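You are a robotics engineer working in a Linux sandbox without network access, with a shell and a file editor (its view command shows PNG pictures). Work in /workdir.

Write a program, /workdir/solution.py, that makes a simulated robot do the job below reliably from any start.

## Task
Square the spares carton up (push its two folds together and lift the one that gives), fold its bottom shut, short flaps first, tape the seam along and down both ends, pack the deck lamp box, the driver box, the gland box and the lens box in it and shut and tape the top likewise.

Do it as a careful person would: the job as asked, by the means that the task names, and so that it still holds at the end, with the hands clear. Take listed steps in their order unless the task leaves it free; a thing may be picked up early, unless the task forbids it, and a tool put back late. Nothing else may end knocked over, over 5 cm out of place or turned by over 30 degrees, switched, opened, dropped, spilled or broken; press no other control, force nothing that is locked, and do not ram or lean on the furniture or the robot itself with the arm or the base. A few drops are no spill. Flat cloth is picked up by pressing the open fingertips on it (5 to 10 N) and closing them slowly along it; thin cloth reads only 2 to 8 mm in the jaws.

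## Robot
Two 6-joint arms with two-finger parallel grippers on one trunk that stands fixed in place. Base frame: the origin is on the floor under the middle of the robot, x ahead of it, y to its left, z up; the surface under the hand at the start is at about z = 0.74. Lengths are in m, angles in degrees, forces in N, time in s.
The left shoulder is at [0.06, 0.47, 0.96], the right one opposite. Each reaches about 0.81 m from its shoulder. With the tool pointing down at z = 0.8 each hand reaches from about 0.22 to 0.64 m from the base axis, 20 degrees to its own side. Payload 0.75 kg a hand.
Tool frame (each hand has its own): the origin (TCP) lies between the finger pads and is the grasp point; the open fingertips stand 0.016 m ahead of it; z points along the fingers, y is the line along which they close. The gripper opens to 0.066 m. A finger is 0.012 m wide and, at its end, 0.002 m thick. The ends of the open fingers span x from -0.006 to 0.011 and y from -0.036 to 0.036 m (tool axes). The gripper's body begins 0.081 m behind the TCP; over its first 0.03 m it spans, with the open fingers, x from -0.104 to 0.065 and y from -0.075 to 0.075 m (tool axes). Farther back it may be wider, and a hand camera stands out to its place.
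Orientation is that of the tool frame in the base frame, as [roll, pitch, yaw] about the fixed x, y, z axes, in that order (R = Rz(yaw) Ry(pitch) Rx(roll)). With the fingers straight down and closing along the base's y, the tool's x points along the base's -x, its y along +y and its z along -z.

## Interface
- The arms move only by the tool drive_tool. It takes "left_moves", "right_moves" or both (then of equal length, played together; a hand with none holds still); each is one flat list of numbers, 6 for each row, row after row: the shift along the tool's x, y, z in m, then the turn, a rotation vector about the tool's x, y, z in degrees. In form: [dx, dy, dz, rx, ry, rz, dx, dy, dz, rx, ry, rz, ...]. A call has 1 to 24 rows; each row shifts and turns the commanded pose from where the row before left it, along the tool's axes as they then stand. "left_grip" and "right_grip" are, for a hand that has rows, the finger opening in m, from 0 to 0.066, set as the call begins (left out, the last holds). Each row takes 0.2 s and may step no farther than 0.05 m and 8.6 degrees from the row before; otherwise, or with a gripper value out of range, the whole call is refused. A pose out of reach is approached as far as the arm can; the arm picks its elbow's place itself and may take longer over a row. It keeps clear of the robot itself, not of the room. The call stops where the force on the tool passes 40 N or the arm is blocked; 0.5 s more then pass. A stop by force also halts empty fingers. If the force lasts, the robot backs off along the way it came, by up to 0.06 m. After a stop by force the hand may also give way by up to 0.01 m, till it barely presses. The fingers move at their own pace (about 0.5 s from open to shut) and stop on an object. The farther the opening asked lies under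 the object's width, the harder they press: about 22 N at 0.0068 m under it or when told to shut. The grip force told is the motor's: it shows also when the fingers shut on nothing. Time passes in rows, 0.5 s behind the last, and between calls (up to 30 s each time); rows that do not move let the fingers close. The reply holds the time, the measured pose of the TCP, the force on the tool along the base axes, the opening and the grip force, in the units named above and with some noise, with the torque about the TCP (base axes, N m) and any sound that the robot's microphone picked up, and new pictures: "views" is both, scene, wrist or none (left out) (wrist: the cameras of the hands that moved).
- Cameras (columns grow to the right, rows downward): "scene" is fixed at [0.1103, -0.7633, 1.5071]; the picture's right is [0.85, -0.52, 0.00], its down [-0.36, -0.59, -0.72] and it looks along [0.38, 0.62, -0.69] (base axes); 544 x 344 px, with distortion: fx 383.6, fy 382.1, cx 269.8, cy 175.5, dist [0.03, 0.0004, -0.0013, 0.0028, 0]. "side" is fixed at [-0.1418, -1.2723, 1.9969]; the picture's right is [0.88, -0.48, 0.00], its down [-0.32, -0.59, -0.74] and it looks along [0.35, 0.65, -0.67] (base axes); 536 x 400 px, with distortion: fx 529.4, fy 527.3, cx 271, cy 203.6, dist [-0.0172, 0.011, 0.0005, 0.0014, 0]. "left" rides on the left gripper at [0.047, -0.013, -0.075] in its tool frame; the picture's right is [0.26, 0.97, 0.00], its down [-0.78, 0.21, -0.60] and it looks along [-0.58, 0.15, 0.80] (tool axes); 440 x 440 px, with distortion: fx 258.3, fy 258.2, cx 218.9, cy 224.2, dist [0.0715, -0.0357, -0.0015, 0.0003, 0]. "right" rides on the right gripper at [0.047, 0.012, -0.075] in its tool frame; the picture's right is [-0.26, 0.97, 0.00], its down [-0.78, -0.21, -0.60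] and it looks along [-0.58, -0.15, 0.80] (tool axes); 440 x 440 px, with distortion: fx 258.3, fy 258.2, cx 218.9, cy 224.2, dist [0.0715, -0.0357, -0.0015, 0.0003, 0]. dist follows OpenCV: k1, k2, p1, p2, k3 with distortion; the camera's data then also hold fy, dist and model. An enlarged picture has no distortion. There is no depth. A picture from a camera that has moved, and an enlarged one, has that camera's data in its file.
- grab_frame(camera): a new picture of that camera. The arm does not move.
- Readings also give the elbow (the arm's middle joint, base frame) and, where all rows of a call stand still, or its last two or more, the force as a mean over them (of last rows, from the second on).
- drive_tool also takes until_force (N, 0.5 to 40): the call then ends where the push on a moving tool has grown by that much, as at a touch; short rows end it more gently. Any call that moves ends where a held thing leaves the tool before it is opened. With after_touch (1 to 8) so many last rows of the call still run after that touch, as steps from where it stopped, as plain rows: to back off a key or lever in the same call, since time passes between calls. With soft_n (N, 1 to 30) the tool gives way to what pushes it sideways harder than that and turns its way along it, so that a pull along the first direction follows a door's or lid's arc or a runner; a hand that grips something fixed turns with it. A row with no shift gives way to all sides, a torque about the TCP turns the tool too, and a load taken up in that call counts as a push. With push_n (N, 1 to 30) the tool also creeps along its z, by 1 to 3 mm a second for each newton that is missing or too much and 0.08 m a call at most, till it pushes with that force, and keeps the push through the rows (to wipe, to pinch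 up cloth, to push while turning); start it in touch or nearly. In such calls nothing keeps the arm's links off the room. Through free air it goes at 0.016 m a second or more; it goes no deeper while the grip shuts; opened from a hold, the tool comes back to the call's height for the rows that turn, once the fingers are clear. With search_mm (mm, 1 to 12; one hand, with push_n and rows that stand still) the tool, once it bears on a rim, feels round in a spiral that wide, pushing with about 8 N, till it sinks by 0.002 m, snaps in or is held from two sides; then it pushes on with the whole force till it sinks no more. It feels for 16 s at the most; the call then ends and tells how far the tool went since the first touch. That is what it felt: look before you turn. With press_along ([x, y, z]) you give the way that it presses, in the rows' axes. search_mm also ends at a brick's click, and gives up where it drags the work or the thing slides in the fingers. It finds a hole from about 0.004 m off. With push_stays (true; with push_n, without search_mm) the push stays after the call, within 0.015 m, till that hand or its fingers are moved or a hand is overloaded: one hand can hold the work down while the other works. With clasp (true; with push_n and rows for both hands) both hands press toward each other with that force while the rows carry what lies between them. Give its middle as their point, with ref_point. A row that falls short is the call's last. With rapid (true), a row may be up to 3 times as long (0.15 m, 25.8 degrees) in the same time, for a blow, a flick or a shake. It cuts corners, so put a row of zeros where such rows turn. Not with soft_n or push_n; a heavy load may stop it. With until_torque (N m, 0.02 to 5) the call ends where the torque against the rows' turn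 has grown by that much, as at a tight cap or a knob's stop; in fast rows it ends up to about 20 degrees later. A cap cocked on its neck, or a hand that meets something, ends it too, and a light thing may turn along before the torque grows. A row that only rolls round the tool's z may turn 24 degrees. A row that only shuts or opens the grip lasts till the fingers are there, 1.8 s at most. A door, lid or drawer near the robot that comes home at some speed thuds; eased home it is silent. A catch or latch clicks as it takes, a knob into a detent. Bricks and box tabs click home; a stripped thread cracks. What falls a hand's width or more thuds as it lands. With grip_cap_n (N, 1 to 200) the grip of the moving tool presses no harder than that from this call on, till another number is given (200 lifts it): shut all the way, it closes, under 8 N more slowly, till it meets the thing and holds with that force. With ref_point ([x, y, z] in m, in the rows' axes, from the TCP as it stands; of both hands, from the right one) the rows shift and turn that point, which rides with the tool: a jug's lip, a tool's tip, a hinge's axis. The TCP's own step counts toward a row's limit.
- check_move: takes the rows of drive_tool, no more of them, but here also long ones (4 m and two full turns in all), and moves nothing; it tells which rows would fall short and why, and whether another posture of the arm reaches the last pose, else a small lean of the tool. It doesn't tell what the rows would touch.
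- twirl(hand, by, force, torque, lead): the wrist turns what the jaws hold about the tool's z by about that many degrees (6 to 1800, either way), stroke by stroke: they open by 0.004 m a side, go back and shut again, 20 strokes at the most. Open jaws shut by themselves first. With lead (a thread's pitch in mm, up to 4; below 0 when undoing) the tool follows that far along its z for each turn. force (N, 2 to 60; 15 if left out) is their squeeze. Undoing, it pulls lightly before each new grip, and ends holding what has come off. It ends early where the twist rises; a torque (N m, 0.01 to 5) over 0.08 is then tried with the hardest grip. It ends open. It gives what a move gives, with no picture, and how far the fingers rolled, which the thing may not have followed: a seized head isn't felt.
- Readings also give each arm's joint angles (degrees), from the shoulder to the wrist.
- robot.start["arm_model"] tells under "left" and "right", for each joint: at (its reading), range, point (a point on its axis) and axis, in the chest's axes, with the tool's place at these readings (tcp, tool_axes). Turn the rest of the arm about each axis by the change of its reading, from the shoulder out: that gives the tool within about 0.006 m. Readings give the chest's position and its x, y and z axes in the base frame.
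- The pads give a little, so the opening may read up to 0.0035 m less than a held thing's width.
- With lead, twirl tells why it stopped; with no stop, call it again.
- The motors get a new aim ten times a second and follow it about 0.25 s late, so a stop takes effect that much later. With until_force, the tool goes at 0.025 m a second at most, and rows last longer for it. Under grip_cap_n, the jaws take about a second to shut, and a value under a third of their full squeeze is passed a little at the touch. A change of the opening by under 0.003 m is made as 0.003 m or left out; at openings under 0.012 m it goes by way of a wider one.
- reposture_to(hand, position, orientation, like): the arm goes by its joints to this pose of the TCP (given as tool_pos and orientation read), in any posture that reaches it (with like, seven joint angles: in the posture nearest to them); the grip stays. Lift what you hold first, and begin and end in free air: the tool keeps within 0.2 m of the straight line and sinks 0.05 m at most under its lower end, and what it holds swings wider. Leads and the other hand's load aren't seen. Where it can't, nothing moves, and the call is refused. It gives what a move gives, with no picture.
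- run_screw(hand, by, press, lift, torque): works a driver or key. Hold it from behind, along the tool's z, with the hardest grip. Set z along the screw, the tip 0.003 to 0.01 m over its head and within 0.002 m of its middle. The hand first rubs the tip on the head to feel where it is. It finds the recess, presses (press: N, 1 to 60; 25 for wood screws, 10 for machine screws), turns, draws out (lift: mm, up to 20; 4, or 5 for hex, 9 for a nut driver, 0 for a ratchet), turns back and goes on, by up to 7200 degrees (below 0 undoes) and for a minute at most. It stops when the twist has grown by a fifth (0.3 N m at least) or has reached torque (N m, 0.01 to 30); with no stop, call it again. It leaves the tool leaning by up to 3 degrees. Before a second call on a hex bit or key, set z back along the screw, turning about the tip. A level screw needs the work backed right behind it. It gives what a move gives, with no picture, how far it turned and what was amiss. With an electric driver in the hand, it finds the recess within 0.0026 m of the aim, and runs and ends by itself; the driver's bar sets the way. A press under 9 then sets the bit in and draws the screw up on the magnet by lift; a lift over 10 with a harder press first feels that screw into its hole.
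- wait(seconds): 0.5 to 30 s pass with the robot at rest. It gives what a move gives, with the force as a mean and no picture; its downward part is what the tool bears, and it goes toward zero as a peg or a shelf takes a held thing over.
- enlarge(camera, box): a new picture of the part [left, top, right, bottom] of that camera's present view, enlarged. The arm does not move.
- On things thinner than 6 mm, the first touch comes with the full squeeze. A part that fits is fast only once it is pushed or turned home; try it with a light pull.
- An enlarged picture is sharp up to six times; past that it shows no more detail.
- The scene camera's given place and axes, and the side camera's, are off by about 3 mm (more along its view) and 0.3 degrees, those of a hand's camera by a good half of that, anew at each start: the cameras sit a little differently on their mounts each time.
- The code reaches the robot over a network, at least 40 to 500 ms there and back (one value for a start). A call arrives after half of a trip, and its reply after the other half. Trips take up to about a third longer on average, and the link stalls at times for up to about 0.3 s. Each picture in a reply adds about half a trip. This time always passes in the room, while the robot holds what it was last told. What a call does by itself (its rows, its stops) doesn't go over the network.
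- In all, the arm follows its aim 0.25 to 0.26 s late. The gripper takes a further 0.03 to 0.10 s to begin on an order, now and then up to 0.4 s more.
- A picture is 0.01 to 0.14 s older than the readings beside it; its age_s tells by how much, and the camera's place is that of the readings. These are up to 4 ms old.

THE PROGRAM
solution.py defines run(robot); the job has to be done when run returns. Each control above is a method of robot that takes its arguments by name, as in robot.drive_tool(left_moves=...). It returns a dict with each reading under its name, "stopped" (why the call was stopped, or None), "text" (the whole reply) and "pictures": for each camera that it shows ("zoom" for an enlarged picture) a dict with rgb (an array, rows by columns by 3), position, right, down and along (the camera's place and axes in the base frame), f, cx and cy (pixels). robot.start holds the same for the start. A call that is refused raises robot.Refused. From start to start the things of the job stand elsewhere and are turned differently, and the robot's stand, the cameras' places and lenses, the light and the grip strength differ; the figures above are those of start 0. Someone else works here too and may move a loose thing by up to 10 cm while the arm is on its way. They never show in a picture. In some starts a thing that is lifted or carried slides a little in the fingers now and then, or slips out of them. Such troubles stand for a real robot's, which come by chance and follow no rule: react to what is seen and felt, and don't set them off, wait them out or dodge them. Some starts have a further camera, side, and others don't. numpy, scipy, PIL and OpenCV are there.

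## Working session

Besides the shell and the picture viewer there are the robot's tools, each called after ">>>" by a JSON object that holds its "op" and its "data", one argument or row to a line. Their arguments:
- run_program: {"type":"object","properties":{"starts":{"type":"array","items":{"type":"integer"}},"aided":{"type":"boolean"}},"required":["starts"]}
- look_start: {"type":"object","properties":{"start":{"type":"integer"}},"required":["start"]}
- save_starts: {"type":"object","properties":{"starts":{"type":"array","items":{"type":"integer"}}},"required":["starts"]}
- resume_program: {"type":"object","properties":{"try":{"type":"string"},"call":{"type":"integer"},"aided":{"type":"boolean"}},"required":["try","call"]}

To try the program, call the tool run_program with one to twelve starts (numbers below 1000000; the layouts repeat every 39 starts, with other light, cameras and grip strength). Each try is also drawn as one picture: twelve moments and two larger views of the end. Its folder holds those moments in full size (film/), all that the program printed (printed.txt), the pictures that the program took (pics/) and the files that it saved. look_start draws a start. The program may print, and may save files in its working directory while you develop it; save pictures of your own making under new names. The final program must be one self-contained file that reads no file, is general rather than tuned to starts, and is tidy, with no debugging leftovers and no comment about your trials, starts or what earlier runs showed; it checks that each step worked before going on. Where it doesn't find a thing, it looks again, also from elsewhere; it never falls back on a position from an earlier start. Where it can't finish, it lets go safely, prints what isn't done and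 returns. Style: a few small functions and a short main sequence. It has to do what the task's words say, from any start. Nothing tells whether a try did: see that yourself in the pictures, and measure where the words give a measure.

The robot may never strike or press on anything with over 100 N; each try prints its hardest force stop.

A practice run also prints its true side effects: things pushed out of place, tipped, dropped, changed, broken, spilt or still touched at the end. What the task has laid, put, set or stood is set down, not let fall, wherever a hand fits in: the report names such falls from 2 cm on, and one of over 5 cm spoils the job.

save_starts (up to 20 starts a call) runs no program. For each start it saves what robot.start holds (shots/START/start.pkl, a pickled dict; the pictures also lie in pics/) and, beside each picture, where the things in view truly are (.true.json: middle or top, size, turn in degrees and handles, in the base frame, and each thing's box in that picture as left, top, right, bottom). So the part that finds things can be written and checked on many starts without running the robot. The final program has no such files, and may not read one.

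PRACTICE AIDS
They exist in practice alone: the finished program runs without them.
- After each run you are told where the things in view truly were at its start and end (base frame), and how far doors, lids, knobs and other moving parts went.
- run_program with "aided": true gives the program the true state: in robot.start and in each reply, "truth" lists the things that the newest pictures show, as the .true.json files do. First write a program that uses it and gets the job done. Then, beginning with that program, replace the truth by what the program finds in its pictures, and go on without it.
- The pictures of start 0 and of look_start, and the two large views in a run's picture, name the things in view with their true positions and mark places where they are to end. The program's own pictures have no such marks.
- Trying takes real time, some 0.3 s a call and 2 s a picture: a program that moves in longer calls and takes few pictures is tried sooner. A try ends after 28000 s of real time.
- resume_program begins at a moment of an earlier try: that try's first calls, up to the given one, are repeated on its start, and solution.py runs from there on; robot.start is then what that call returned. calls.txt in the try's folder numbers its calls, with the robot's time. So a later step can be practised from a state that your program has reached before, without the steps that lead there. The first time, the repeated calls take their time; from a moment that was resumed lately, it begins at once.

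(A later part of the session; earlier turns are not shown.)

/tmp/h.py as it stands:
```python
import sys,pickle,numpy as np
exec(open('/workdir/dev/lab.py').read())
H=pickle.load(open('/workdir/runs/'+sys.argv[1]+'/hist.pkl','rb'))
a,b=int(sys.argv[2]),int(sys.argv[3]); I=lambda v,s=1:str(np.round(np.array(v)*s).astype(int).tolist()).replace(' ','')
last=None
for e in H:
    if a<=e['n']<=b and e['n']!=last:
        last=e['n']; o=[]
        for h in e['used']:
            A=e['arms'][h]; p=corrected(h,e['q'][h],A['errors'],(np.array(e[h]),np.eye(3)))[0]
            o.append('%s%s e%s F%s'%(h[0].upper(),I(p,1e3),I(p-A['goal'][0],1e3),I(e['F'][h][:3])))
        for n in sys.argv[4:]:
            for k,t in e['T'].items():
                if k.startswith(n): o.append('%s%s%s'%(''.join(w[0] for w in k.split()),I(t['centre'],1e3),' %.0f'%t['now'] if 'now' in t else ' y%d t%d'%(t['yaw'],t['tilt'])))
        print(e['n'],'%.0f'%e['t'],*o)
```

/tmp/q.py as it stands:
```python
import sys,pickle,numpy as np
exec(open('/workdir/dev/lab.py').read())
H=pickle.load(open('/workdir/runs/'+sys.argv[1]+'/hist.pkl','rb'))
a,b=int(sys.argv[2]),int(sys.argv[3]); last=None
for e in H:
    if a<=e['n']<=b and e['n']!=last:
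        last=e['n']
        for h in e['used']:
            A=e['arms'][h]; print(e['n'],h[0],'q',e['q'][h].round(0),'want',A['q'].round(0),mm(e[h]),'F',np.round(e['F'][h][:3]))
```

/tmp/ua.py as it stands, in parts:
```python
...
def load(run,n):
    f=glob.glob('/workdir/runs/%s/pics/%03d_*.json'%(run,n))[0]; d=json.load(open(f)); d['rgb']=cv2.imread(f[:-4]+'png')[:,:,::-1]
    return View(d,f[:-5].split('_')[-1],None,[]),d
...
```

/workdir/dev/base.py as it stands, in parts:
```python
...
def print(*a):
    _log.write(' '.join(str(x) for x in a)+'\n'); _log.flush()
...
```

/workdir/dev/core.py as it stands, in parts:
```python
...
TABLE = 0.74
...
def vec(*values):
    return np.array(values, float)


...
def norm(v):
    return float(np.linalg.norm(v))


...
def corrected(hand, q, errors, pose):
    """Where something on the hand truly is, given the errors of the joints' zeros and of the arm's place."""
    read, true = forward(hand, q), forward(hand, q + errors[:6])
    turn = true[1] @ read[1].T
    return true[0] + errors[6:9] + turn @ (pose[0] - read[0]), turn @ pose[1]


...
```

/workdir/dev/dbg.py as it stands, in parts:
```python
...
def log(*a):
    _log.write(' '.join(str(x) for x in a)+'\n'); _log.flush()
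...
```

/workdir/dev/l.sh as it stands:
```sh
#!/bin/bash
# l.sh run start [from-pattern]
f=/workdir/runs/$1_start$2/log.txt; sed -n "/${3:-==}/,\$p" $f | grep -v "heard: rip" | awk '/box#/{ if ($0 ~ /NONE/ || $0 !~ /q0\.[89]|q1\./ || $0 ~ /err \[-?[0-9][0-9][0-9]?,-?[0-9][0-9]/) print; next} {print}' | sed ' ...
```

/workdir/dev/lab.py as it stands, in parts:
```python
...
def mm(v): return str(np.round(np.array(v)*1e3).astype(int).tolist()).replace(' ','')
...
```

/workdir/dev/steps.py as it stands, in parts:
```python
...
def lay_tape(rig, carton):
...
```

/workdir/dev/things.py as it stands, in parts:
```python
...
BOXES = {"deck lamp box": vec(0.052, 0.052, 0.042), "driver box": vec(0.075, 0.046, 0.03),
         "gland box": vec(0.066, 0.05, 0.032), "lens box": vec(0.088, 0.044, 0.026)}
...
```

```bash
cd /workdir; dev/l.sh 095 12 "pack lens" | head -70; echo ==========; dev/l.sh 095 1048 "== s_back" | head -14;  dev/l.sh 095 1048 "== s_packed\|== <lambda>" | sed -n '/== tape/,$p' | head -22
```

```text
 >#455 t836 pack lens box
  carton#470 3 [353,21] 98.2 [ 5  3 -1  2] q0.94 err [4,2] 1.0 | bbf 90 fbf 90 lbf 90 rbf 90 rw 88
  inside#473 4 [0.109 0.03  0.052 0.028]
== <lambda> after call 473 t 864.9
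    deck [25,-37,27] 0 6
    driv [-81,24,22] 1 0
    glan [31,30,23] 0 7
    lens [14,22,56] 2 11
== fold_shut after call 473 t 864.9
 >#473 t865 slide
  carton#482 3 [329,-141] 113.7 [ 3  5 -1  2] q0.24 err [5,2] 1.0 | bbf 90 fbf 90 lbf 90 rbf 90 rw 88
 >#482 t881 fold_short_flaps
  carton#496 3 [331,-145] 113.0 [88 88 -3  1] q0.79 err [7,1] 0.9 | bbf 90 fbf 90 lbf 90 ltf 91 rbf 90 rtf 87 rw 88
 >#496 t913 fold_long_flap right
  carton#523 3 [322,-151] 114.9 [88 88  0 53] q0.88 err [7,0] 0.8 | bbf 90 btf 53 fbf 90 lbf 90 ltf 91 rbf 90 rtf 89 rw 88
 >#523 t956 fold_long_flap left
  carton#550 3 [321,-150] 115.7 [88 88 51 55] q0.85 err [6,1] 0.6 | bbf 90 btf 53 fbf 90 ftf 51 lbf 90 ltf 91 rbf 90 rtf 89 rw 88
== tape after call 550 t 998.3
  gun#552  [408,-631] 10 q0.87 err [10,7] 1
 >#552 t1003 take_gun
  gun#554 hover [409,-631] 10 q0.76 err [11,7] 1
  askew 0 w21.7
 >#559 t1019 lay_tape
  held#566 [-46,-18,4] el85 q0.57 true [-45,-16,3] el86 [-4,4,-4] w21.7
  held#571 [-45,-18,3] el88 q0.59 true [-47,-16,2] el88 [-4,1,-2] w21.7
  off#576 8 seam 0/0.40 tape 8/0.80 true [-170,9,37] -0
  off#578 1 seam 0/0.41 tape 1/0.76 true [-170,-1,34] 2
  off#588 2 seam 0/0.41 tape 2/0.77 true [-106,1,18] 2
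  ends heard: snap
  nudges -127/-46, -124/-46, -121/-46, -118/-46, -115/-46r, -102/7r, -102/1, 30/-1, 100/-13 w22.5, 94/-13 w22.5, 88/-13r w22.5, 82/-13 w22.5, 76/-13 w22.5, 70/-13r w22.5 | across 9 -0 -1 2 3 4 6 5 -0 1 6 8 -6 -7 -15 -10 -9 -6 -5 -
  gun#620  [420,-633] 10 q0.87 err [10,8] 1
  carton#624 3 [320,-120] 108.7 [88 88 90 90] q0.89 err [5,3] 1.0 | bbf 90 btf 90 fbf 90 ftf 90 lbf 90 ltf 91 rbf 90 rtf 90 rw 88
  taped#627 False [1.   0.12 1.  ]
 >#627 t1142 slide_by_corners
  carton#634 3 [328,-143] 114.4 [88 88 90 90] q0.93 err [5,0] 0.9 | bbf 90 btf 90 fbf 90 ftf 90 lbf 90 ltf 91 rbf 90 rtf 90 rw 88
  gun#636  [420,-633] 10 q0.88 err [10,8] 1
 >#636 t1157 take_gun
  gun#638 hover [421,-634] 10 q0.78 err [11,7] 1
  askew 0 w21.9
 >#642 t1172 lay_tape
  held#649 [-44,-18,-7] el66 q0.34 true [-39,-16,-17] el69 [-4,18,0] w21.9
  held#654 [-44,-18,-8] el94 q0.39 true [-44,-16,-15] el95 [1,9,-6] w21.9
  off#659 -2 seam -10/0.05 tape -2/0.79 true [-172,-2,41] 0
  off#670 0 seam 4/0.03 tape -1/0.75 true [-97,0,25] -0
  ends heard: snap
  nudges -127/-46, -124/-46, -121/-46, -118/-46, -115/-46, -112/-46r, -97/7, -97/-6r, -50/-8, 100/-13 w23.2, 94/-13 w23.8, 88/-13r w24.6, 82/-13 w25.3 | across -4 -3 -1 -0 1 3 1 2 -0 -1 2 4 2 3 5 1 0 -2 -3 7
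  gun#700  [403,-635] 9 q0.87 err [11,7] 1
  carton#704 3 [327,-144] 115.1 [88 88 90 90] q0.90 err [6,1] 0.8 | bbf 90 btf 90 fbf 90 ftf 90 lbf 90 ltf 91 rbf 90 rtf 90 rw 88
  taped#707 True [1. 1. 1.]
==========
== s_back after call 282 t 552.4
== turn_over after call 282 t 552.4
 >#282 t552 tumble
   ! #284 left hand out of reach, approached as far as the arm can: row 9 (row 9: the arm can't take that pose from this posture; short by 0.008 m and 4.0 degre
  CLEAR a move was cut short (out of reach)
   ! leeway right -0.0013128956028936045
  carton#292 1 [337,-145] 115.6 [88 88 90 90] q0.89 err [6,-2] 0.2 | bbf 90 fbf 90 lbf 90 rbf 93 rw 88
 >#292 t578 tumble
  carton#305 2 [375,-63] 96.6 3 q0.68 err [7,-2] 0.2 | bbf 90 fbf 90 lbf 90 rbf 91 rw 87
 >#305 t613 tumble
  carton#318 3 [353,-40] 95.6 [5 2 0 2] q0.71 err [4,1] 0.4 | bbf 90 fbf 90 lbf 90 rbf 90 rw 88
== bring after call 318 t 649.0
 >#318 t649 slide
  carton#327 3 [348,29] 99.1 [4 4 1 4] q0.96 err [3,0] 0.3 | bbf 90 fbf 90 lbf 90 rbf 90 rw 88
== tape after call 498 t 997.1
  gun#500  [464,-575] -6 q0.90 err [-1,-3] 0
 >#500 t1002 take_gun
  gun#502 hover [467,-574] -6 q0.77 err [2,-2] 0
  askew 0 w21.9
 >#506 t1020 lay_tape
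  held#512 [-44,-18,-4] el98 q0.62 true [-43,-16,-7] el97 [-3,0,-4] w21.9
  off#517 6 seam -1/0.32 tape 5/0.79 true [-171,7,38] -1
  off#519 1 seam -1/0.32 tape 0/0.77 true [-171,0,35] 0
  off#529 12 seam -1/0.34 tape 10/0.75 true [-98,13,20] -4
  off#531 0 seam -1/0.34 tape -2/0.74 true [-99,1,17] 0
  ends heard: snap
  nudges -127/-46, -124/-46, -121/-46, -118/-46, -115/-46r, -99/7r, -99/-2, -50/-4, 100/-13r w22.7, 94/-13 w22.7, 88/-13 w22.7, 82/-13r w22.7, 76/-13 w22.7, 70/-13 w22.7 | across 5 0 -0 1 2 3 13 1 2 1 -1 -9 -16 -3 -4 -3 -2 -1 -0 -
  gun#563  [461,-578] -6 q0.89 err [-1,-4] 0
  carton#567 3 [328,-123] 111.9 [88 88 90 90] q0.89 err [4,-1] 0.4 | bbf 90 btf 90 fbf 90 ftf 90 lbf 90 ltf 90 rbf 90 rtf 90 rw 88
  taped#570 False [1.   0.12 1.  ]
  gun#572  [461,-578] -6 q0.91 err [-1,-4] 0
 >#572 t1154 take_gun
  gun#574 hover [464,-577] -6 q0.76 err [2,-3] -0
  askew 0 w21.9
 >#579 t1173 lay_tape
  held#585 [-47,-18,-4] el96 q0.60 true [-45,-16,-8] el95 [-1,1,-4] w21.9
```

```bash
cd /workdir; dev/l.sh 095 1046 "== pack_boxes" | head -60 | cut -c1-170
```

```text
== pack_boxes after call 375 t 660.3
 >#379 t668 pack deck lamp box
   ! leeway left -360
  CLEAR a place is out of the left arm's reach
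  carton#395 3 [396,34] 98.9 [ 6  6  1 -7] q0.87 err [3,1] 1.0 | bbf 90 fbf 90 lbf 90 rbf 90 rw 88
 >#399 t702 pack deck lamp box
   ! leeway left -360
  CLEAR a place is out of the left arm's reach
  carton#415 3 [396,34] 98.9 [ 6  6  1 -7] q0.89 err [3,1] 1.0 | bbf 90 fbf 90 lbf 90 rbf 90 rw 88
  box#418 deck  [435,283] 85 q0.74 err [6,-1] -5 t0
 >#418 t735 slide
  carton#427 3 [380,-125] 121.0 [4 8 1 1] q0.89 err [3,1] 0.3 | bbf 90 fbf 90 lbf 90 rbf 90 rw 88
 >#428 t757 drag_box deck lamp box
  box#449 lens  NONE [0.6, 0.285, 0.753]
 >#451 t782 park deck lamp box
 >#464 t802 slide
  carton#473 3 [395,36] 98.4 [ 5  6  1 -7] q0.89 err [3,1] 1.0 | bbf 90 fbf 90 lbf 90 rbf 90 rw 88
 >#474 t824 pack deck lamp box
   ! leeway left -360
  CLEAR a place is out of the left arm's reach
  carton#491 3 [395,36] 98.4 [ 5  6  1 -8] q0.92 err [3,1] 0.9 | bbf 90 fbf 90 lbf 90 rbf 90 rw 88
 >#495 t859 pack deck lamp box
   ! leeway left -360
  CLEAR a place is out of the left arm's reach
  carton#512 3 [395,37] 98.4 [ 6  5  1 -8] q0.90 err [3,2] 0.9 | bbf 90 fbf 90 lbf 90 rbf 90 rw 88
 >#515 t893 slide
  carton#524 3 [382,-116] 119.7 [4 7 0 1] q0.80 err [3,1] 0.5 | bbf 90 fbf 90 lbf 90 rbf 90 rw 88
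 >#525 t915 drag_box deck lamp box
  box#547 lens  NONE [0.6, 0.285, 0.753]
 >#549 t941 park deck lamp box
#553 L[421,138,801] e[0,0,0] F[-3,4,2] stopped in row 1 (left hand): the force on the tool passed its limit at 42 N  | bbf 90 fbf 90 lbf 90 rw 88 c[0.445,-0.076,0.792] y-
  CLEAR a move was cut short (stopped in row 1 (left hand): the force on the tool passed its limit at 42 N )
  box#563 lens  NONE [0.6, 0.285, 0.753]
 >#565 t964 park deck lamp box
 >#578 t984 slide
  carton#587 3 [392,39] 98.4 [ 6  5  1 -5] q0.87 err [3,1] 0.7 | bbf 90 fbf 90 lbf 90 rbf 90 rw 88
 >#588 t1005 pack driver box
  carton#603 3 [392,39] 98.4 [ 6  5  1 -7] q0.88 err [3,1] 0.6 | bbf 90 fbf 90 lbf 90 rbf 90 rw 88
 >#607 t1037 pack gland box
  carton#610 3 [392,39] 98.4 [ 6  5  0 -7] q0.87 err [3,1] 0.7 | bbf 90 fbf 90 lbf 90 rbf 90 rw 88
 >#614 t1046 pack gland box
  carton#617 3 [392,39] 98.4 [ 6  5  1 -8] q0.88 err [3,1] 0.7 | bbf 90 fbf 90 lbf 90 rbf 90 rw 88
 >#620 t1053 slide
  carton#629 3 [376,-119] 121.2 [4 7 0 1] q0.88 err [3,0] 0.3 | bbf 90 fbf 90 lbf 90 rbf 90 rw 88
 >#630 t1075 drag_box gland box
  box#652 lens  NONE [0.6, 0.285, 0.753]
 >#654 t1101 park gland box
 >#668 t1120 slide
  carton#677 3 [396,35] 99.5 [ 5  6  0 -7] q0.40 err [3,0] 1.0 | bbf 90 fbf 90 lbf 90 rbf 90 rw 88
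 >#678 t1142 pack gland box
  carton#692 3 [396,36] 99.4 [5 6 0 1] q0.89 err [4,0] 0.7 | bbf 90 fbf 90 lbf 90 rbf 90 rw 88
  box#695 lens  NONE [0.6, 0.285, 0.753]
 >#698 t1177 pack lens box
  carton#714 3 [396,36] 99.5 [6 6 0 2] q0.90 err [3,1] 1.0 | bbf 90 fbf 90 lbf 90 rbf 90 rw 88
  inside#721 3 [0.093 0.    0.054 0.047]
 >#725 t1216 pack deck lamp box
   ! leeway left -360
  CLEAR a place is out of the left arm's reach
  carton#742 3 [396,36] 99.5 [6 6 0 2] q0.89 err [3,1] 1.0 | bbf 90 fbf 90 lbf 90 rbf 90 rw 88
 >#746 t1252 pack deck lamp box
```

```bash
cd /workdir; for s in 2 5 8 10 12 16 19 21 23 25 1046 1048; do grep "nudges -" runs/095_start$s/log.txt | sed 's/ |.*//; s/.*-46r\?, //; s/ w/w/g' | sed "s/^/$s: /" | cut -c1-170; done; python3 /tmp/h.py 095_start12 590 612 "left wall" | cut -c1-150;  python3 /tmp/h.py 095_start12 672 692 "left wall" | cut -c1-150
```

```text
2: -99/7r, -99/-4, 100/-13w23.2, 94/-13rw23.8, 88/-13w24.6, 82/-13w25.2, 76/-13w26.1
2: -98/7, -98/-4r, 100/-13w23.2, 94/-13rw23.8, 88/-13w24.6, 82/-13rw25.5
5: -99/7, -99/-5r, 100/-13rw23.9, 94/-13w24.8, 88/-13w24.9, 82/-13w25.8
5: -97/7, -97/-5r, -97/-8, 100/-13w23.1, 94/-13w23.7, 88/-13rw24.5, 82/-13w25.3
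8: -99/7r, -99/-1, 30/-3, 100/-13w25.2, 94/-13w26.2
8: -100/7r, -100/0, 100/-13rw25.0, 94/-13w26.0
10: -98/7r, -98/1, 100/-13rw24.3, 94/-13w24.3, 88/-13w24.5, 82/-13w24.5, 76/-13w24.5, 70/-13w24.5
10: -97/7r, -97/1, 100/-13rw24.0, 94/-13w24.5, 88/-13rw25.0, 82/-13w25.3, 76/-13w25.5
12: -97/7, -97/-1, 100/-13rw23.7, 94/-13w23.8, 88/-13w24.8, 82/-13w25.3
12: -102/7r, -102/1, 30/-1, 100/-13w22.5, 94/-13w22.5, 88/-13rw22.5, 82/-13w22.5, 76/-13w22.5, 70/-13rw22.5
12: -97/7, -97/-6r, -50/-8, 100/-13w23.2, 94/-13w23.8, 88/-13rw24.6, 82/-13w25.3
16: -97/7r, -97/-2, 100/-13w24.1, 94/-13rw24.6, 88/-13w25.5
16: -98/7r, -98/-2, 100/-13rw24.1, 94/-13w24.6, 88/-13rw25.5
19: -97/7, -97/-5, -50/-7, 100/-13w22.6, 94/-13w22.9, 88/-13rw23.7, 82/-13w24.4, 76/-13w24.7, 70/-13w25.2
19: -97/7, -97/-6r, 100/-13rw23.9, 94/-13w24.7, 88/-13rw25.5
21: -98/7r, -98/-2, 100/-13w23.5, 94/-13rw24.4, 88/-13w25.2
21: -101/7, -101/0, -50/-2, 100/-13rw25.5, 94/-13w26.0
23: -97/7, -97/-2r, 100/-13w23.9, 94/-13rw24.7, 88/-13w25.2
23: -98/7, -98/-3r, -50/-5, 100/-13w25.2, 94/-13rw26.0
25: -100/7r, -100/3, 100/-13, 94/-13r, 88/-13, 82/-13, 76/-13, 70/-13
25: -100/7r, -100/0, 100/-13rw23.6, 94/-13w24.3, 88/-13w24.9, 82/-13rw25.5
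1046: -101/7, -101/-5, 100/-13w23.6, 94/-13rw24.1, 88/-13w24.1, 82/-13w24.8, 76/-13w24.8, 70/-13w24.8
1048: -100/7r, -100/-1, 100/-13rw24.0, 94/-13w24.6, 88/-13w25.4
1048: -99/7r, -99/-2, -50/-4, 100/-13rw22.7, 94/-13w22.7, 88/-13w22.7, 82/-13rw22.7, 76/-13w22.7, 70/-13w22.7
1048: -99/7, -99/-3r, 100/-13w23.5, 94/-13rw24.3, 88/-13w24.8, 82/-13rw25.9
590 1067 R[377,-271,1044] e[1,1,12] F[0,0,10] lw[267,-49,792] 88
591 1069 R[354,-226,1044] e[1,-1,11] F[-1,-3,5] lw[267,-49,792] 88
592 1073 L[361,-78,875] e[-3,0,2] F[-7,7,1] lw[281,-17,792] 88
593 1074 L[365,-90,859] e[2,-11,37] F[-2,3,17] lw[281,-17,792] 88
594 1077 R[319,-153,1043] e[1,0,10] F[0,-5,5] lw[281,-17,792] 88
595 1078 R[318,-151,1043] e[0,1,12] F[2,0,8] lw[281,-17,792] 88
596 1080 R[290,-91,1042] e[1,1,12] F[0,-5,6] lw[281,-17,792] 88
599 1092 R[222,119,911] e[-1,3,11] F[0,8,-3] lw[281,-17,792] 88
600 1093 R[224,115,911] e[-1,4,10] F[0,9,-2] lw[281,-17,792] 88
601 1094 R[226,109,911] e[-1,4,10] F[-1,8,-2] lw[281,-17,792] 88
602 1094 R[229,103,911] e[-1,3,10] F[0,8,-2] lw[281,-17,792] 88
603 1095 R[232,98,911] e[0,3,10] F[0,8,-2] lw[281,-17,792] 88
604 1096 R[235,93,911] e[0,3,10] F[0,7,-3] lw[281,-17,792] 88
605 1097 R[237,87,910] e[-1,3,10] F[-1,8,-2] lw[281,-17,792] 88
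607 1104 R[244,7,1066] e[1,0,2] F[0,7,-6] lw[281,-17,792] 88
609 1112 R[478,-470,1238] e[-1,0,-1] F[-4,0,-7] lw[281,-17,792] 88
610 1114 R[509,-529,1170] e[1,0,-1] F[-4,2,-6] lw[281,-17,792] 88
611 1115 R[491,-589,1107] e[1,0,-1] F[-5,1,-7] lw[281,-17,792] 88
612 1117 R[364,-659,1060] e[0,-2,-2] F[-5,3,-8] lw[281,-17,792] 88
672 1227 R[388,-256,1035] e[0,2,11] F[0,0,9] lw[278,-42,792] 88
673 1228 R[370,-215,1034] e[1,0,10] F[-1,-4,7] lw[278,-42,792] 88
674 1232 L[370,-71,874] e[-2,2,1] F[-7,6,0] lw[275,-43,792] 88
675 1233 L[376,-84,859] e[4,-11,37] F[1,0,16] lw[275,-43,792] 88
676 1234 R[369,-213,1034] e[1,2,12] F[2,0,10] lw[275,-43,792] 88
677 1237 R[337,-142,1033] e[1,0,12] F[0,-5,7] lw[275,-43,792] 88
678 1239 R[308,-79,1033] e[1,1,11] F[0,-5,6] lw[275,-42,792] 88
681 1251 R[238,134,903] e[-8,6,6] F[-3,13,-7] lw[275,-43,792] 88
682 1252 R[239,129,903] e[-10,7,6] F[-4,14,-6] lw[275,-43,792] 88
683 1253 R[241,124,904] e[-10,7,6] F[-3,14,-6] lw[275,-43,792] 88
684 1254 R[243,119,904] e[-11,7,7] F[-3,14,-7] lw[275,-43,792] 88
685 1254 R[244,113,904] e[-12,7,7] F[-4,14,-6] lw[275,-43,792] 88
687 1261 R[265,18,1062] e[1,-1,0] F[0,6,-6] lw[275,-43,792] 88
689 1269 R[479,-470,1237] e[0,0,-2] F[-4,0,-5] lw[275,-43,792] 88
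690 1271 R[509,-529,1170] e[0,0,-1] F[-4,0,-7] lw[275,-43,792] 88
691 1272 R[491,-588,1108] e[1,0,0] F[-6,2,-7] lw[275,-43,792] 88
692 1274 R[364,-659,1060] e[0,-2,-2] F[-4,3,-7] lw[275,-43,792] 88
```

```bash
cd /workdir; python3 /tmp/h.py 095_start1048 532 546 "left wall" "front top" "back top" | cut -c1-170; python3 /tmp/h.py 095_start12 588 594 "left wall" "front top" "back top"| cut -c1-170;  cat > /tmp/ha.py <<'E'
import sys,pickle,glob,re,numpy as np
exec(open('/workdir/dev/lab.py').read())
for d in sorted(glob.glob('/workdir/runs/09[45]_start*')):
    t=open(d+'/log.txt').read(); H=pickle.load(open(d+'/hist.pkl','rb')); o=[]
    for a,b in re.findall(r'>#(\d+) t\d+ lay_tape.*?gun#(\d+)',t,re.S):
        E=[e for e in H if int(a)<=e['n']<=int(b) and 'left wall' in e['T']]; s=''
        for e0,e1 in zip(E,E[1:]):
            v=vec(*e1['T']['left wall']['centre'])-e0['T']['left wall']['centre']
            if norm(v)>0.007: s+='+%d%s%s '%(e1['n']-int(a),''.join(h[0] for h in e1['used']),mm(v[:2]))
        o.append(s or '-')
    print(d[-13:],' | '.join(o))
E
python3 /tmp/ha.py
```

```text
532 1065 R[394,-260,1041] e[0,2,4] F[0,0,2] lw[279,-45,792] 88 ftf[361,-126,843] 90 btf[294,-165,843] 90
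533 1066 R[396,-261,1040] e[2,1,11] F[1,0,9] lw[279,-45,792] 88 ftf[361,-126,843] 90 btf[294,-165,843] 90
534 1068 R[374,-219,1040] e[2,-1,12] F[-1,-4,7] lw[279,-45,792] 88 ftf[361,-126,843] 90 btf[294,-165,843] 90
535 1072 L[372,-74,873] e[-2,0,0] F[-7,7,1] lw[283,-18,792] 88 ftf[359,-105,843] 90 btf[289,-139,843] 90
536 1074 L[377,-86,859] e[3,-11,36] F[-3,4,18] lw[283,-18,792] 88 ftf[359,-105,843] 90 btf[289,-139,843] 90
537 1075 R[373,-217,1038] e[1,1,12] F[2,0,10] lw[283,-18,792] 88 ftf[359,-105,843] 90 btf[289,-139,843] 90
538 1078 R[339,-147,1038] e[2,-1,12] F[0,-4,7] lw[283,-18,792] 88 ftf[359,-105,843] 90 btf[289,-139,843] 90
539 1080 R[307,-85,1039] e[1,0,12] F[1,-5,7] lw[283,-18,792] 88 ftf[359,-105,843] 90 btf[289,-139,843] 90
542 1093 R[237,122,908] e[-1,2,10] F[0,8,-3] lw[283,-18,792] 88 ftf[359,-105,843] 90 btf[289,-139,843] 90
543 1094 R[240,117,907] e[-1,2,9] F[0,8,-3] lw[283,-18,792] 88 ftf[359,-105,843] 90 btf[289,-139,843] 90
544 1095 R[242,111,908] e[-1,2,10] F[0,7,-2] lw[283,-18,792] 88 ftf[359,-105,843] 90 btf[289,-139,843] 90
545 1096 R[245,106,907] e[-1,2,9] F[-1,8,-2] lw[283,-18,792] 88 ftf[359,-105,843] 90 btf[289,-139,843] 90
546 1097 R[247,100,908] e[-1,2,9] F[0,7,-2] lw[283,-18,792] 88 ftf[359,-105,843] 90 btf[289,-139,843] 90
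589 1066 R[376,-270,1046] e[1,2,7] F[1,1,2] lw[267,-49,792] 88 ftf[348,-132,843] 90 btf[281,-170,843] 90
590 1067 R[377,-271,1044] e[1,1,12] F[0,0,10] lw[267,-49,792] 88 ftf[348,-132,843] 90 btf[281,-170,843] 90
591 1069 R[354,-226,1044] e[1,-1,11] F[-1,-3,5] lw[267,-49,792] 88 ftf[348,-132,843] 90 btf[281,-170,843] 90
592 1073 L[361,-78,875] e[-3,0,2] F[-7,7,1] lw[281,-17,792] 88 ftf[351,-108,843] 90 btf[279,-138,843] 90
593 1074 L[365,-90,859] e[2,-11,37] F[-2,3,17] lw[281,-17,792] 88 ftf[351,-108,843] 90 btf[280,-138,843] 90
594 1077 R[319,-153,1043] e[1,0,10] F[0,-5,5] lw[281,-17,792] 88 ftf[351,-108,843] 90 btf[280,-138,843] 90
094_start1014 +43r[4,-9]  | +33l[-4,11] 
094_start1021 +31l[4,19] +44r[3,-7] 
094_start1028 - | -
094_start1029 +30l[-3,7]  | -
094_start1036 - | -
094_start1038 - | -
094_start1040 -
094_start1041 -
094_start1046 +37r[4,-8] 
094_start1048 
094_start1050 +31l[-5,12]  | - | -
094_start1052 - | +36l[3,20] +42r[4,-18] +47r[3,-7]  | -
s/095_start10 - | +40r[3,-9] 
095_start1046 +40r[4,-9] 
095_start1048 - | +29l[4,27]  | -
s/095_start12 - | +33l[14,32]  | -
s/095_start16 - | -
s/095_start19 +51r[1,-7]  | +39l[-4,11] 
ns/095_start2 - | -
s/095_start21 - | +25l[-7,8] 
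s/095_start23 - | +30l[-3,9] 
s/095_start25 +31l[-6,7] +37r[2,-16] +42r[4,-9]  | -
ns/095_start5 - | -
ns/095_start8 - | -
```

```bash
cd /workdir; python3 /tmp/h.py 095_start12 457 468 "lens" "left wall" | cut -c1-170; echo; python3 /tmp/h.py 095_start10 0 9999 "lens" "left wall" | grep -B3 -A3 -E "^[0-9]+ [0-9]+ L\[[0-9]+,-?[0-9]+,7[6-9][0-9]\].*lb\[3[0-9]+,-?[0-9]+,7[56]" | tail -12| cut -c1-170;  python3 /tmp/h.py 095_start1046 549 554 "deck" | cut -c1-170; python3 /tmp/q.py 095_start1048 280 285; python3 /tmp/q.py 095_start1046 549 554
```

```text
458 840 L[528,275,770] e[-1,-1,1] F[-1,0,2] lb[528,279,753] y89 t0 lw[334,131,792] 88
459 841 L[528,276,769] e[-1,0,-1] F[-6,1,3] lb[528,278,753] y89 t0 lw[334,131,792] 88
460 843 L[527,274,965] e[-2,-3,-4] F[0,0,-3] lb[529,277,948] y89 t0 lw[334,131,792] 88
461 847 L[380,27,972] e[0,0,0] F[-3,7,-2] lb[369,22,957] y-172 t1 lw[334,131,792] 88
462 849 L[384,-6,833] e[-1,-1,0] F[-4,7,1] lb[372,-11,818] y-172 t1 lw[334,131,792] 88
463 851 L[386,-8,794] e[1,-3,9] F[-2,2,8] lb[374,-14,780] y-172 t0 lw[335,130,792] 88
464 854 L[379,42,817] e[1,1,-1] F[0,0,1] lb[368,37,803] y-172 t1 lw[335,130,792] 88
465 855 L[379,42,817] e[1,1,-2] F[-1,2,2] lb[369,36,796] y-171 t11 lw[335,130,792] 88
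466 857 L[379,41,961] e[0,0,-2] F[0,-2,-3] lb[369,36,796] y-171 t11 lw[335,130,792] 88
467 860 L[226,218,1087] e[1,-3,-3] F[3,-4,0] R[223,-178,1090] e[-2,-2,0] F[-3,-5,-4] lb[369,36,796] y-171 t11 lw[335,130,792] 88
468 861 L[224,220,1087] e[0,-1,-3] F[3,-4,2] R[223,-177,1090] e[-2,-1,0] F[-3,-4,-3] lb[369,36,796] y-171 t11 lw[335,130,792] 88

418 718 L[376,33,973] e[-1,0,0] F[-3,7,-2] lb[365,31,955] y-171 t0 lw[328,140,792] 88
419 720 L[382,1,833] e[0,0,1] F[-2,4,1] lb[370,-1,816] y-171 t1 lw[328,140,792] 88
420 722 L[382,0,790] e[0,-1,6] F[-2,2,6] lb[371,-1,773] y-171 t0 lw[328,140,792] 88
421 724 L[383,0,790] e[1,-1,6] F[2,-4,2] lb[371,0,759] y-171 t8 lw[329,137,792] 88
422 726 L[379,0,961] e[-3,-1,-1] F[0,0,-3] lb[371,0,759] y-171 t8 lw[329,137,792] 88
423 729 L[221,225,1087] e[0,-1,-3] F[3,-4,1] R[222,-171,1090] e[0,0,0] F[-3,-5,-3] lb[371,0,759] y-171 t8 lw[329,137,792] 88
424 731 L[221,226,1088] e[-1,-1,-2] F[-1,1,0] R[221,-169,1091] e[-1,1,1] F[-3,-4,-5] lb[371,0,759] y-171 t8 lw[329,137,792] 88
550 944 L[419,146,880] e[-2,-4,2] F[-6,4,1] dlb[413,150,761] y-105 t0
552 947 L[421,137,797] e[6,-10,29] F[-8,7,34] dlb[419,146,761] y-105 t0
553 948 L[421,138,801] e[0,0,0] F[-3,4,2] dlb[419,146,761] y-105 t0
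554 949 L[419,134,801] e[-3,-4,0] F[4,-3,-2] dlb[419,146,761] y-105 t0
280 l q [ 64.  15.  52.   9. 112.  -1.] want [ 63.  14.  53.   9. 112.  -1.] [217,86,1154] F [ 1. -5.  3.]
280 r q [ 13.   8.  63.  -2. 118. -94.] want [ 12.   8.  62.  -1. 118. -98.] [404,-397,1153] F [-6. -1. -5.]
282 l q [ 64.  15.  52.   9. 112.  -1.] want [ 63.  14.  53.   9. 112.  -1.] [217,86,1154] F [ 1. -5.  3.]
282 r q [ 13.   8.  63.  -2. 118. -94.] want [ 12.   8.  62.  -1. 118. -98.] [404,-397,1153] F [-6. -1. -5.]
283 r q [  -8.   18.  110. -111.  -91.   -5.] want [  -9.   19.  110. -110.  -92.   -8.] [421,-334,987] F [ 2. -0.  2.]
284 l q [ 67. -10. 127. -10.   2.  10.] want [ 67. -10. 127.  -9.   3.  11.] [234,56,1032] F [-0. -1.  2.]
285 l q [ 67. -10. 128. -10.   1.  11.] want [ 67. -10. 127. -11.   2.  13.] [233,58,1027] F [ 1. -2.  1.]
550 l q [42. 31. 80.  0. 70. 23.] want [42. 31. 81. -0. 68. 24.] [417,150,880] F [-6.  4.  1.]
552 l q [42. 38. 85. -0. 56. 29.] want [42. 41. 87. -0. 53. 28.] [419,142,797] F [-8.  7. 34.]
553 l q [42. 37. 86.  0. 56. 28.] want [42. 37. 85. -0. 55. 29.] [420,143,802] F [-3.  4.  2.]
554 l q [43. 37. 86. -0. 55. 29.] want [43. 37. 86. -0. 54. 29.] [417,139,801] F [ 4. -3. -2.]
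```

```bash
cd /workdir; cat > /tmp/pz.py <<'E'
import sys,pickle,glob,re,numpy as np
exec(open('/workdir/dev/lab.py').read())
for d in sorted(glob.glob('/workdir/runs/09[45]_start*')):
    t=open(d+'/log.txt').read(); H=pickle.load(open(d+'/hist.pkl','rb')); o=[]
    for a,n,b in re.findall(r'>#(\d+) t\d+ pack (\w+).*?carton#(\d+)',t,re.S):
        k=[x for x in BOXES if x.startswith(n)][0]
        E=[e for e in H if int(a)<=e['n']<=int(b) and e['used']==['left'] and e['left'][1]<0.13 and e['arms']['left']['goal'][0][2]<0.80 and e['arms']['left']['taken_from'] is not None]
        if E:
            e=E[0]; A=e['arms']['left']; p=corrected('left',e['q']['left'],A['errors'],(np.array(e['left']),np.eye(3)))[0]
            o.append('%s e%d F%d z%d t%d'%(n[:2],(p-A['goal'][0])[2]*1e3,e['F']['left'][2],(e['T'][k]['centre'][2]-TABLE-BOXES[k][2]/2-0.006)*1e3,e['T'][k]['tilt']))
    print(d[-9:],' | '.join(o))
E
python3 /tmp/pz.py
```

```text
start1014 de e0 F0 z7 t1 | dr e5 F4 z13 t1 | gl e4 F5 z10 t1 | le e5 F6 z16 t1
start1021 de e-1 F0 z3 t1 | dr e3 F4 z7 t2 | gl e2 F8 z9 t2
start1028 de e1 F0 z7 t1 | dr e6 F4 z12 t1 | gl e4 F9 z5 t0 | le e7 F6 z18 t0
start1029 de e0 F0 z4 t1 | dr e3 F4 z7 t1 | gl e2 F7 z3 t1 | le e3 F2 z13 t1
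start1036 de e0 F0 z6 t0 | dr e2 F3 z8 t0 | gl e1 F7 z7 t0 | le e4 F3 z11 t1
start1038 de e0 F1 z4 t1 | dr e5 F9 z13 t0 | gl e4 F5 z9 t0 | le e6 F5 z16 t0
start1040 de e-1 F1 z4 t1 | dr e8 F7 z13 t1 | gl e7 F11 z12 t1
start1041 de e0 F0 z5 t1 | dr e4 F5 z9 t0 | gl e3 F5 z7 t0 | le e9 F10 z21 t24
start1046 
start1048 
start1050 de e2 F5 z5 t8 | dr e5 F5 z13 t1 | gl e4 F5 z10 t1 | le e5 F3 z17 t1
start1052 de e2 F1 z8 t0 | dr e5 F3 z8 t0 | gl e4 F3 z8 t0 | le e5 F5 z13 t0
5_start10 de e0 F1 z7 t0 | dr e5 F5 z10 t0 | gl e4 F8 z8 t1 | le e5 F6 z14 t0
start1046 dr e3 F3 z11 t1 | gl e2 F3 z7 t0 | le e3 F4 z12 t0
start1048 de e0 F0 z5 t1 | dr e4 F6 z10 t0 | gl e3 F5 z8 t0 | le e5 F7 z16 t1
5_start12 de e0 F0 z6 t1 | dr e4 F5 z8 t2 | gl e3 F9 z8 t0 | le e9 F8 z21 t0
5_start16 de e0 F1 z5 t0 | dr e4 F5 z9 t1 | gl e3 F4 z8 t1 | le e4 F6 z13 t1
5_start19 de e1 F1 z7 t2 | dr e5 F6 z14 t1 | gl e6 F8 z1 t1 | le e5 F5 z17 t1
95_start2 de e0 F1 z4 t5 | dr e2 F1 z7 t1 | gl e2 F1 z8 t1 | le e2 F4 z14 t1
5_start21 de e0 F1 z5 t1 | dr e3 F4 z7 t1 | gl e2 F3 z6 t1 | le e3 F4 z10 t6
5_start23 de e0 F0 z4 t0 | dr e2 F2 z6 t1 | gl e1 F1 z5 t1 | le e5 F8 z14 t1
5_start25 de e1 F1 z3 t1 | dr e6 F6 z11 t1 | gl e5 F6 z9 t1 | le e6 F5 z16 t1
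95_start5 de e0 F1 z5 t1 | dr e4 F5 z7 t2 | gl e3 F5 z9 t1 | le e4 F5 z13 t2
95_start8 de e0 F1 z4 t1 | dr e4 F4 z9 t0 | gl e4 F4 z9 t0 | le e5 F4 z15 t1
```

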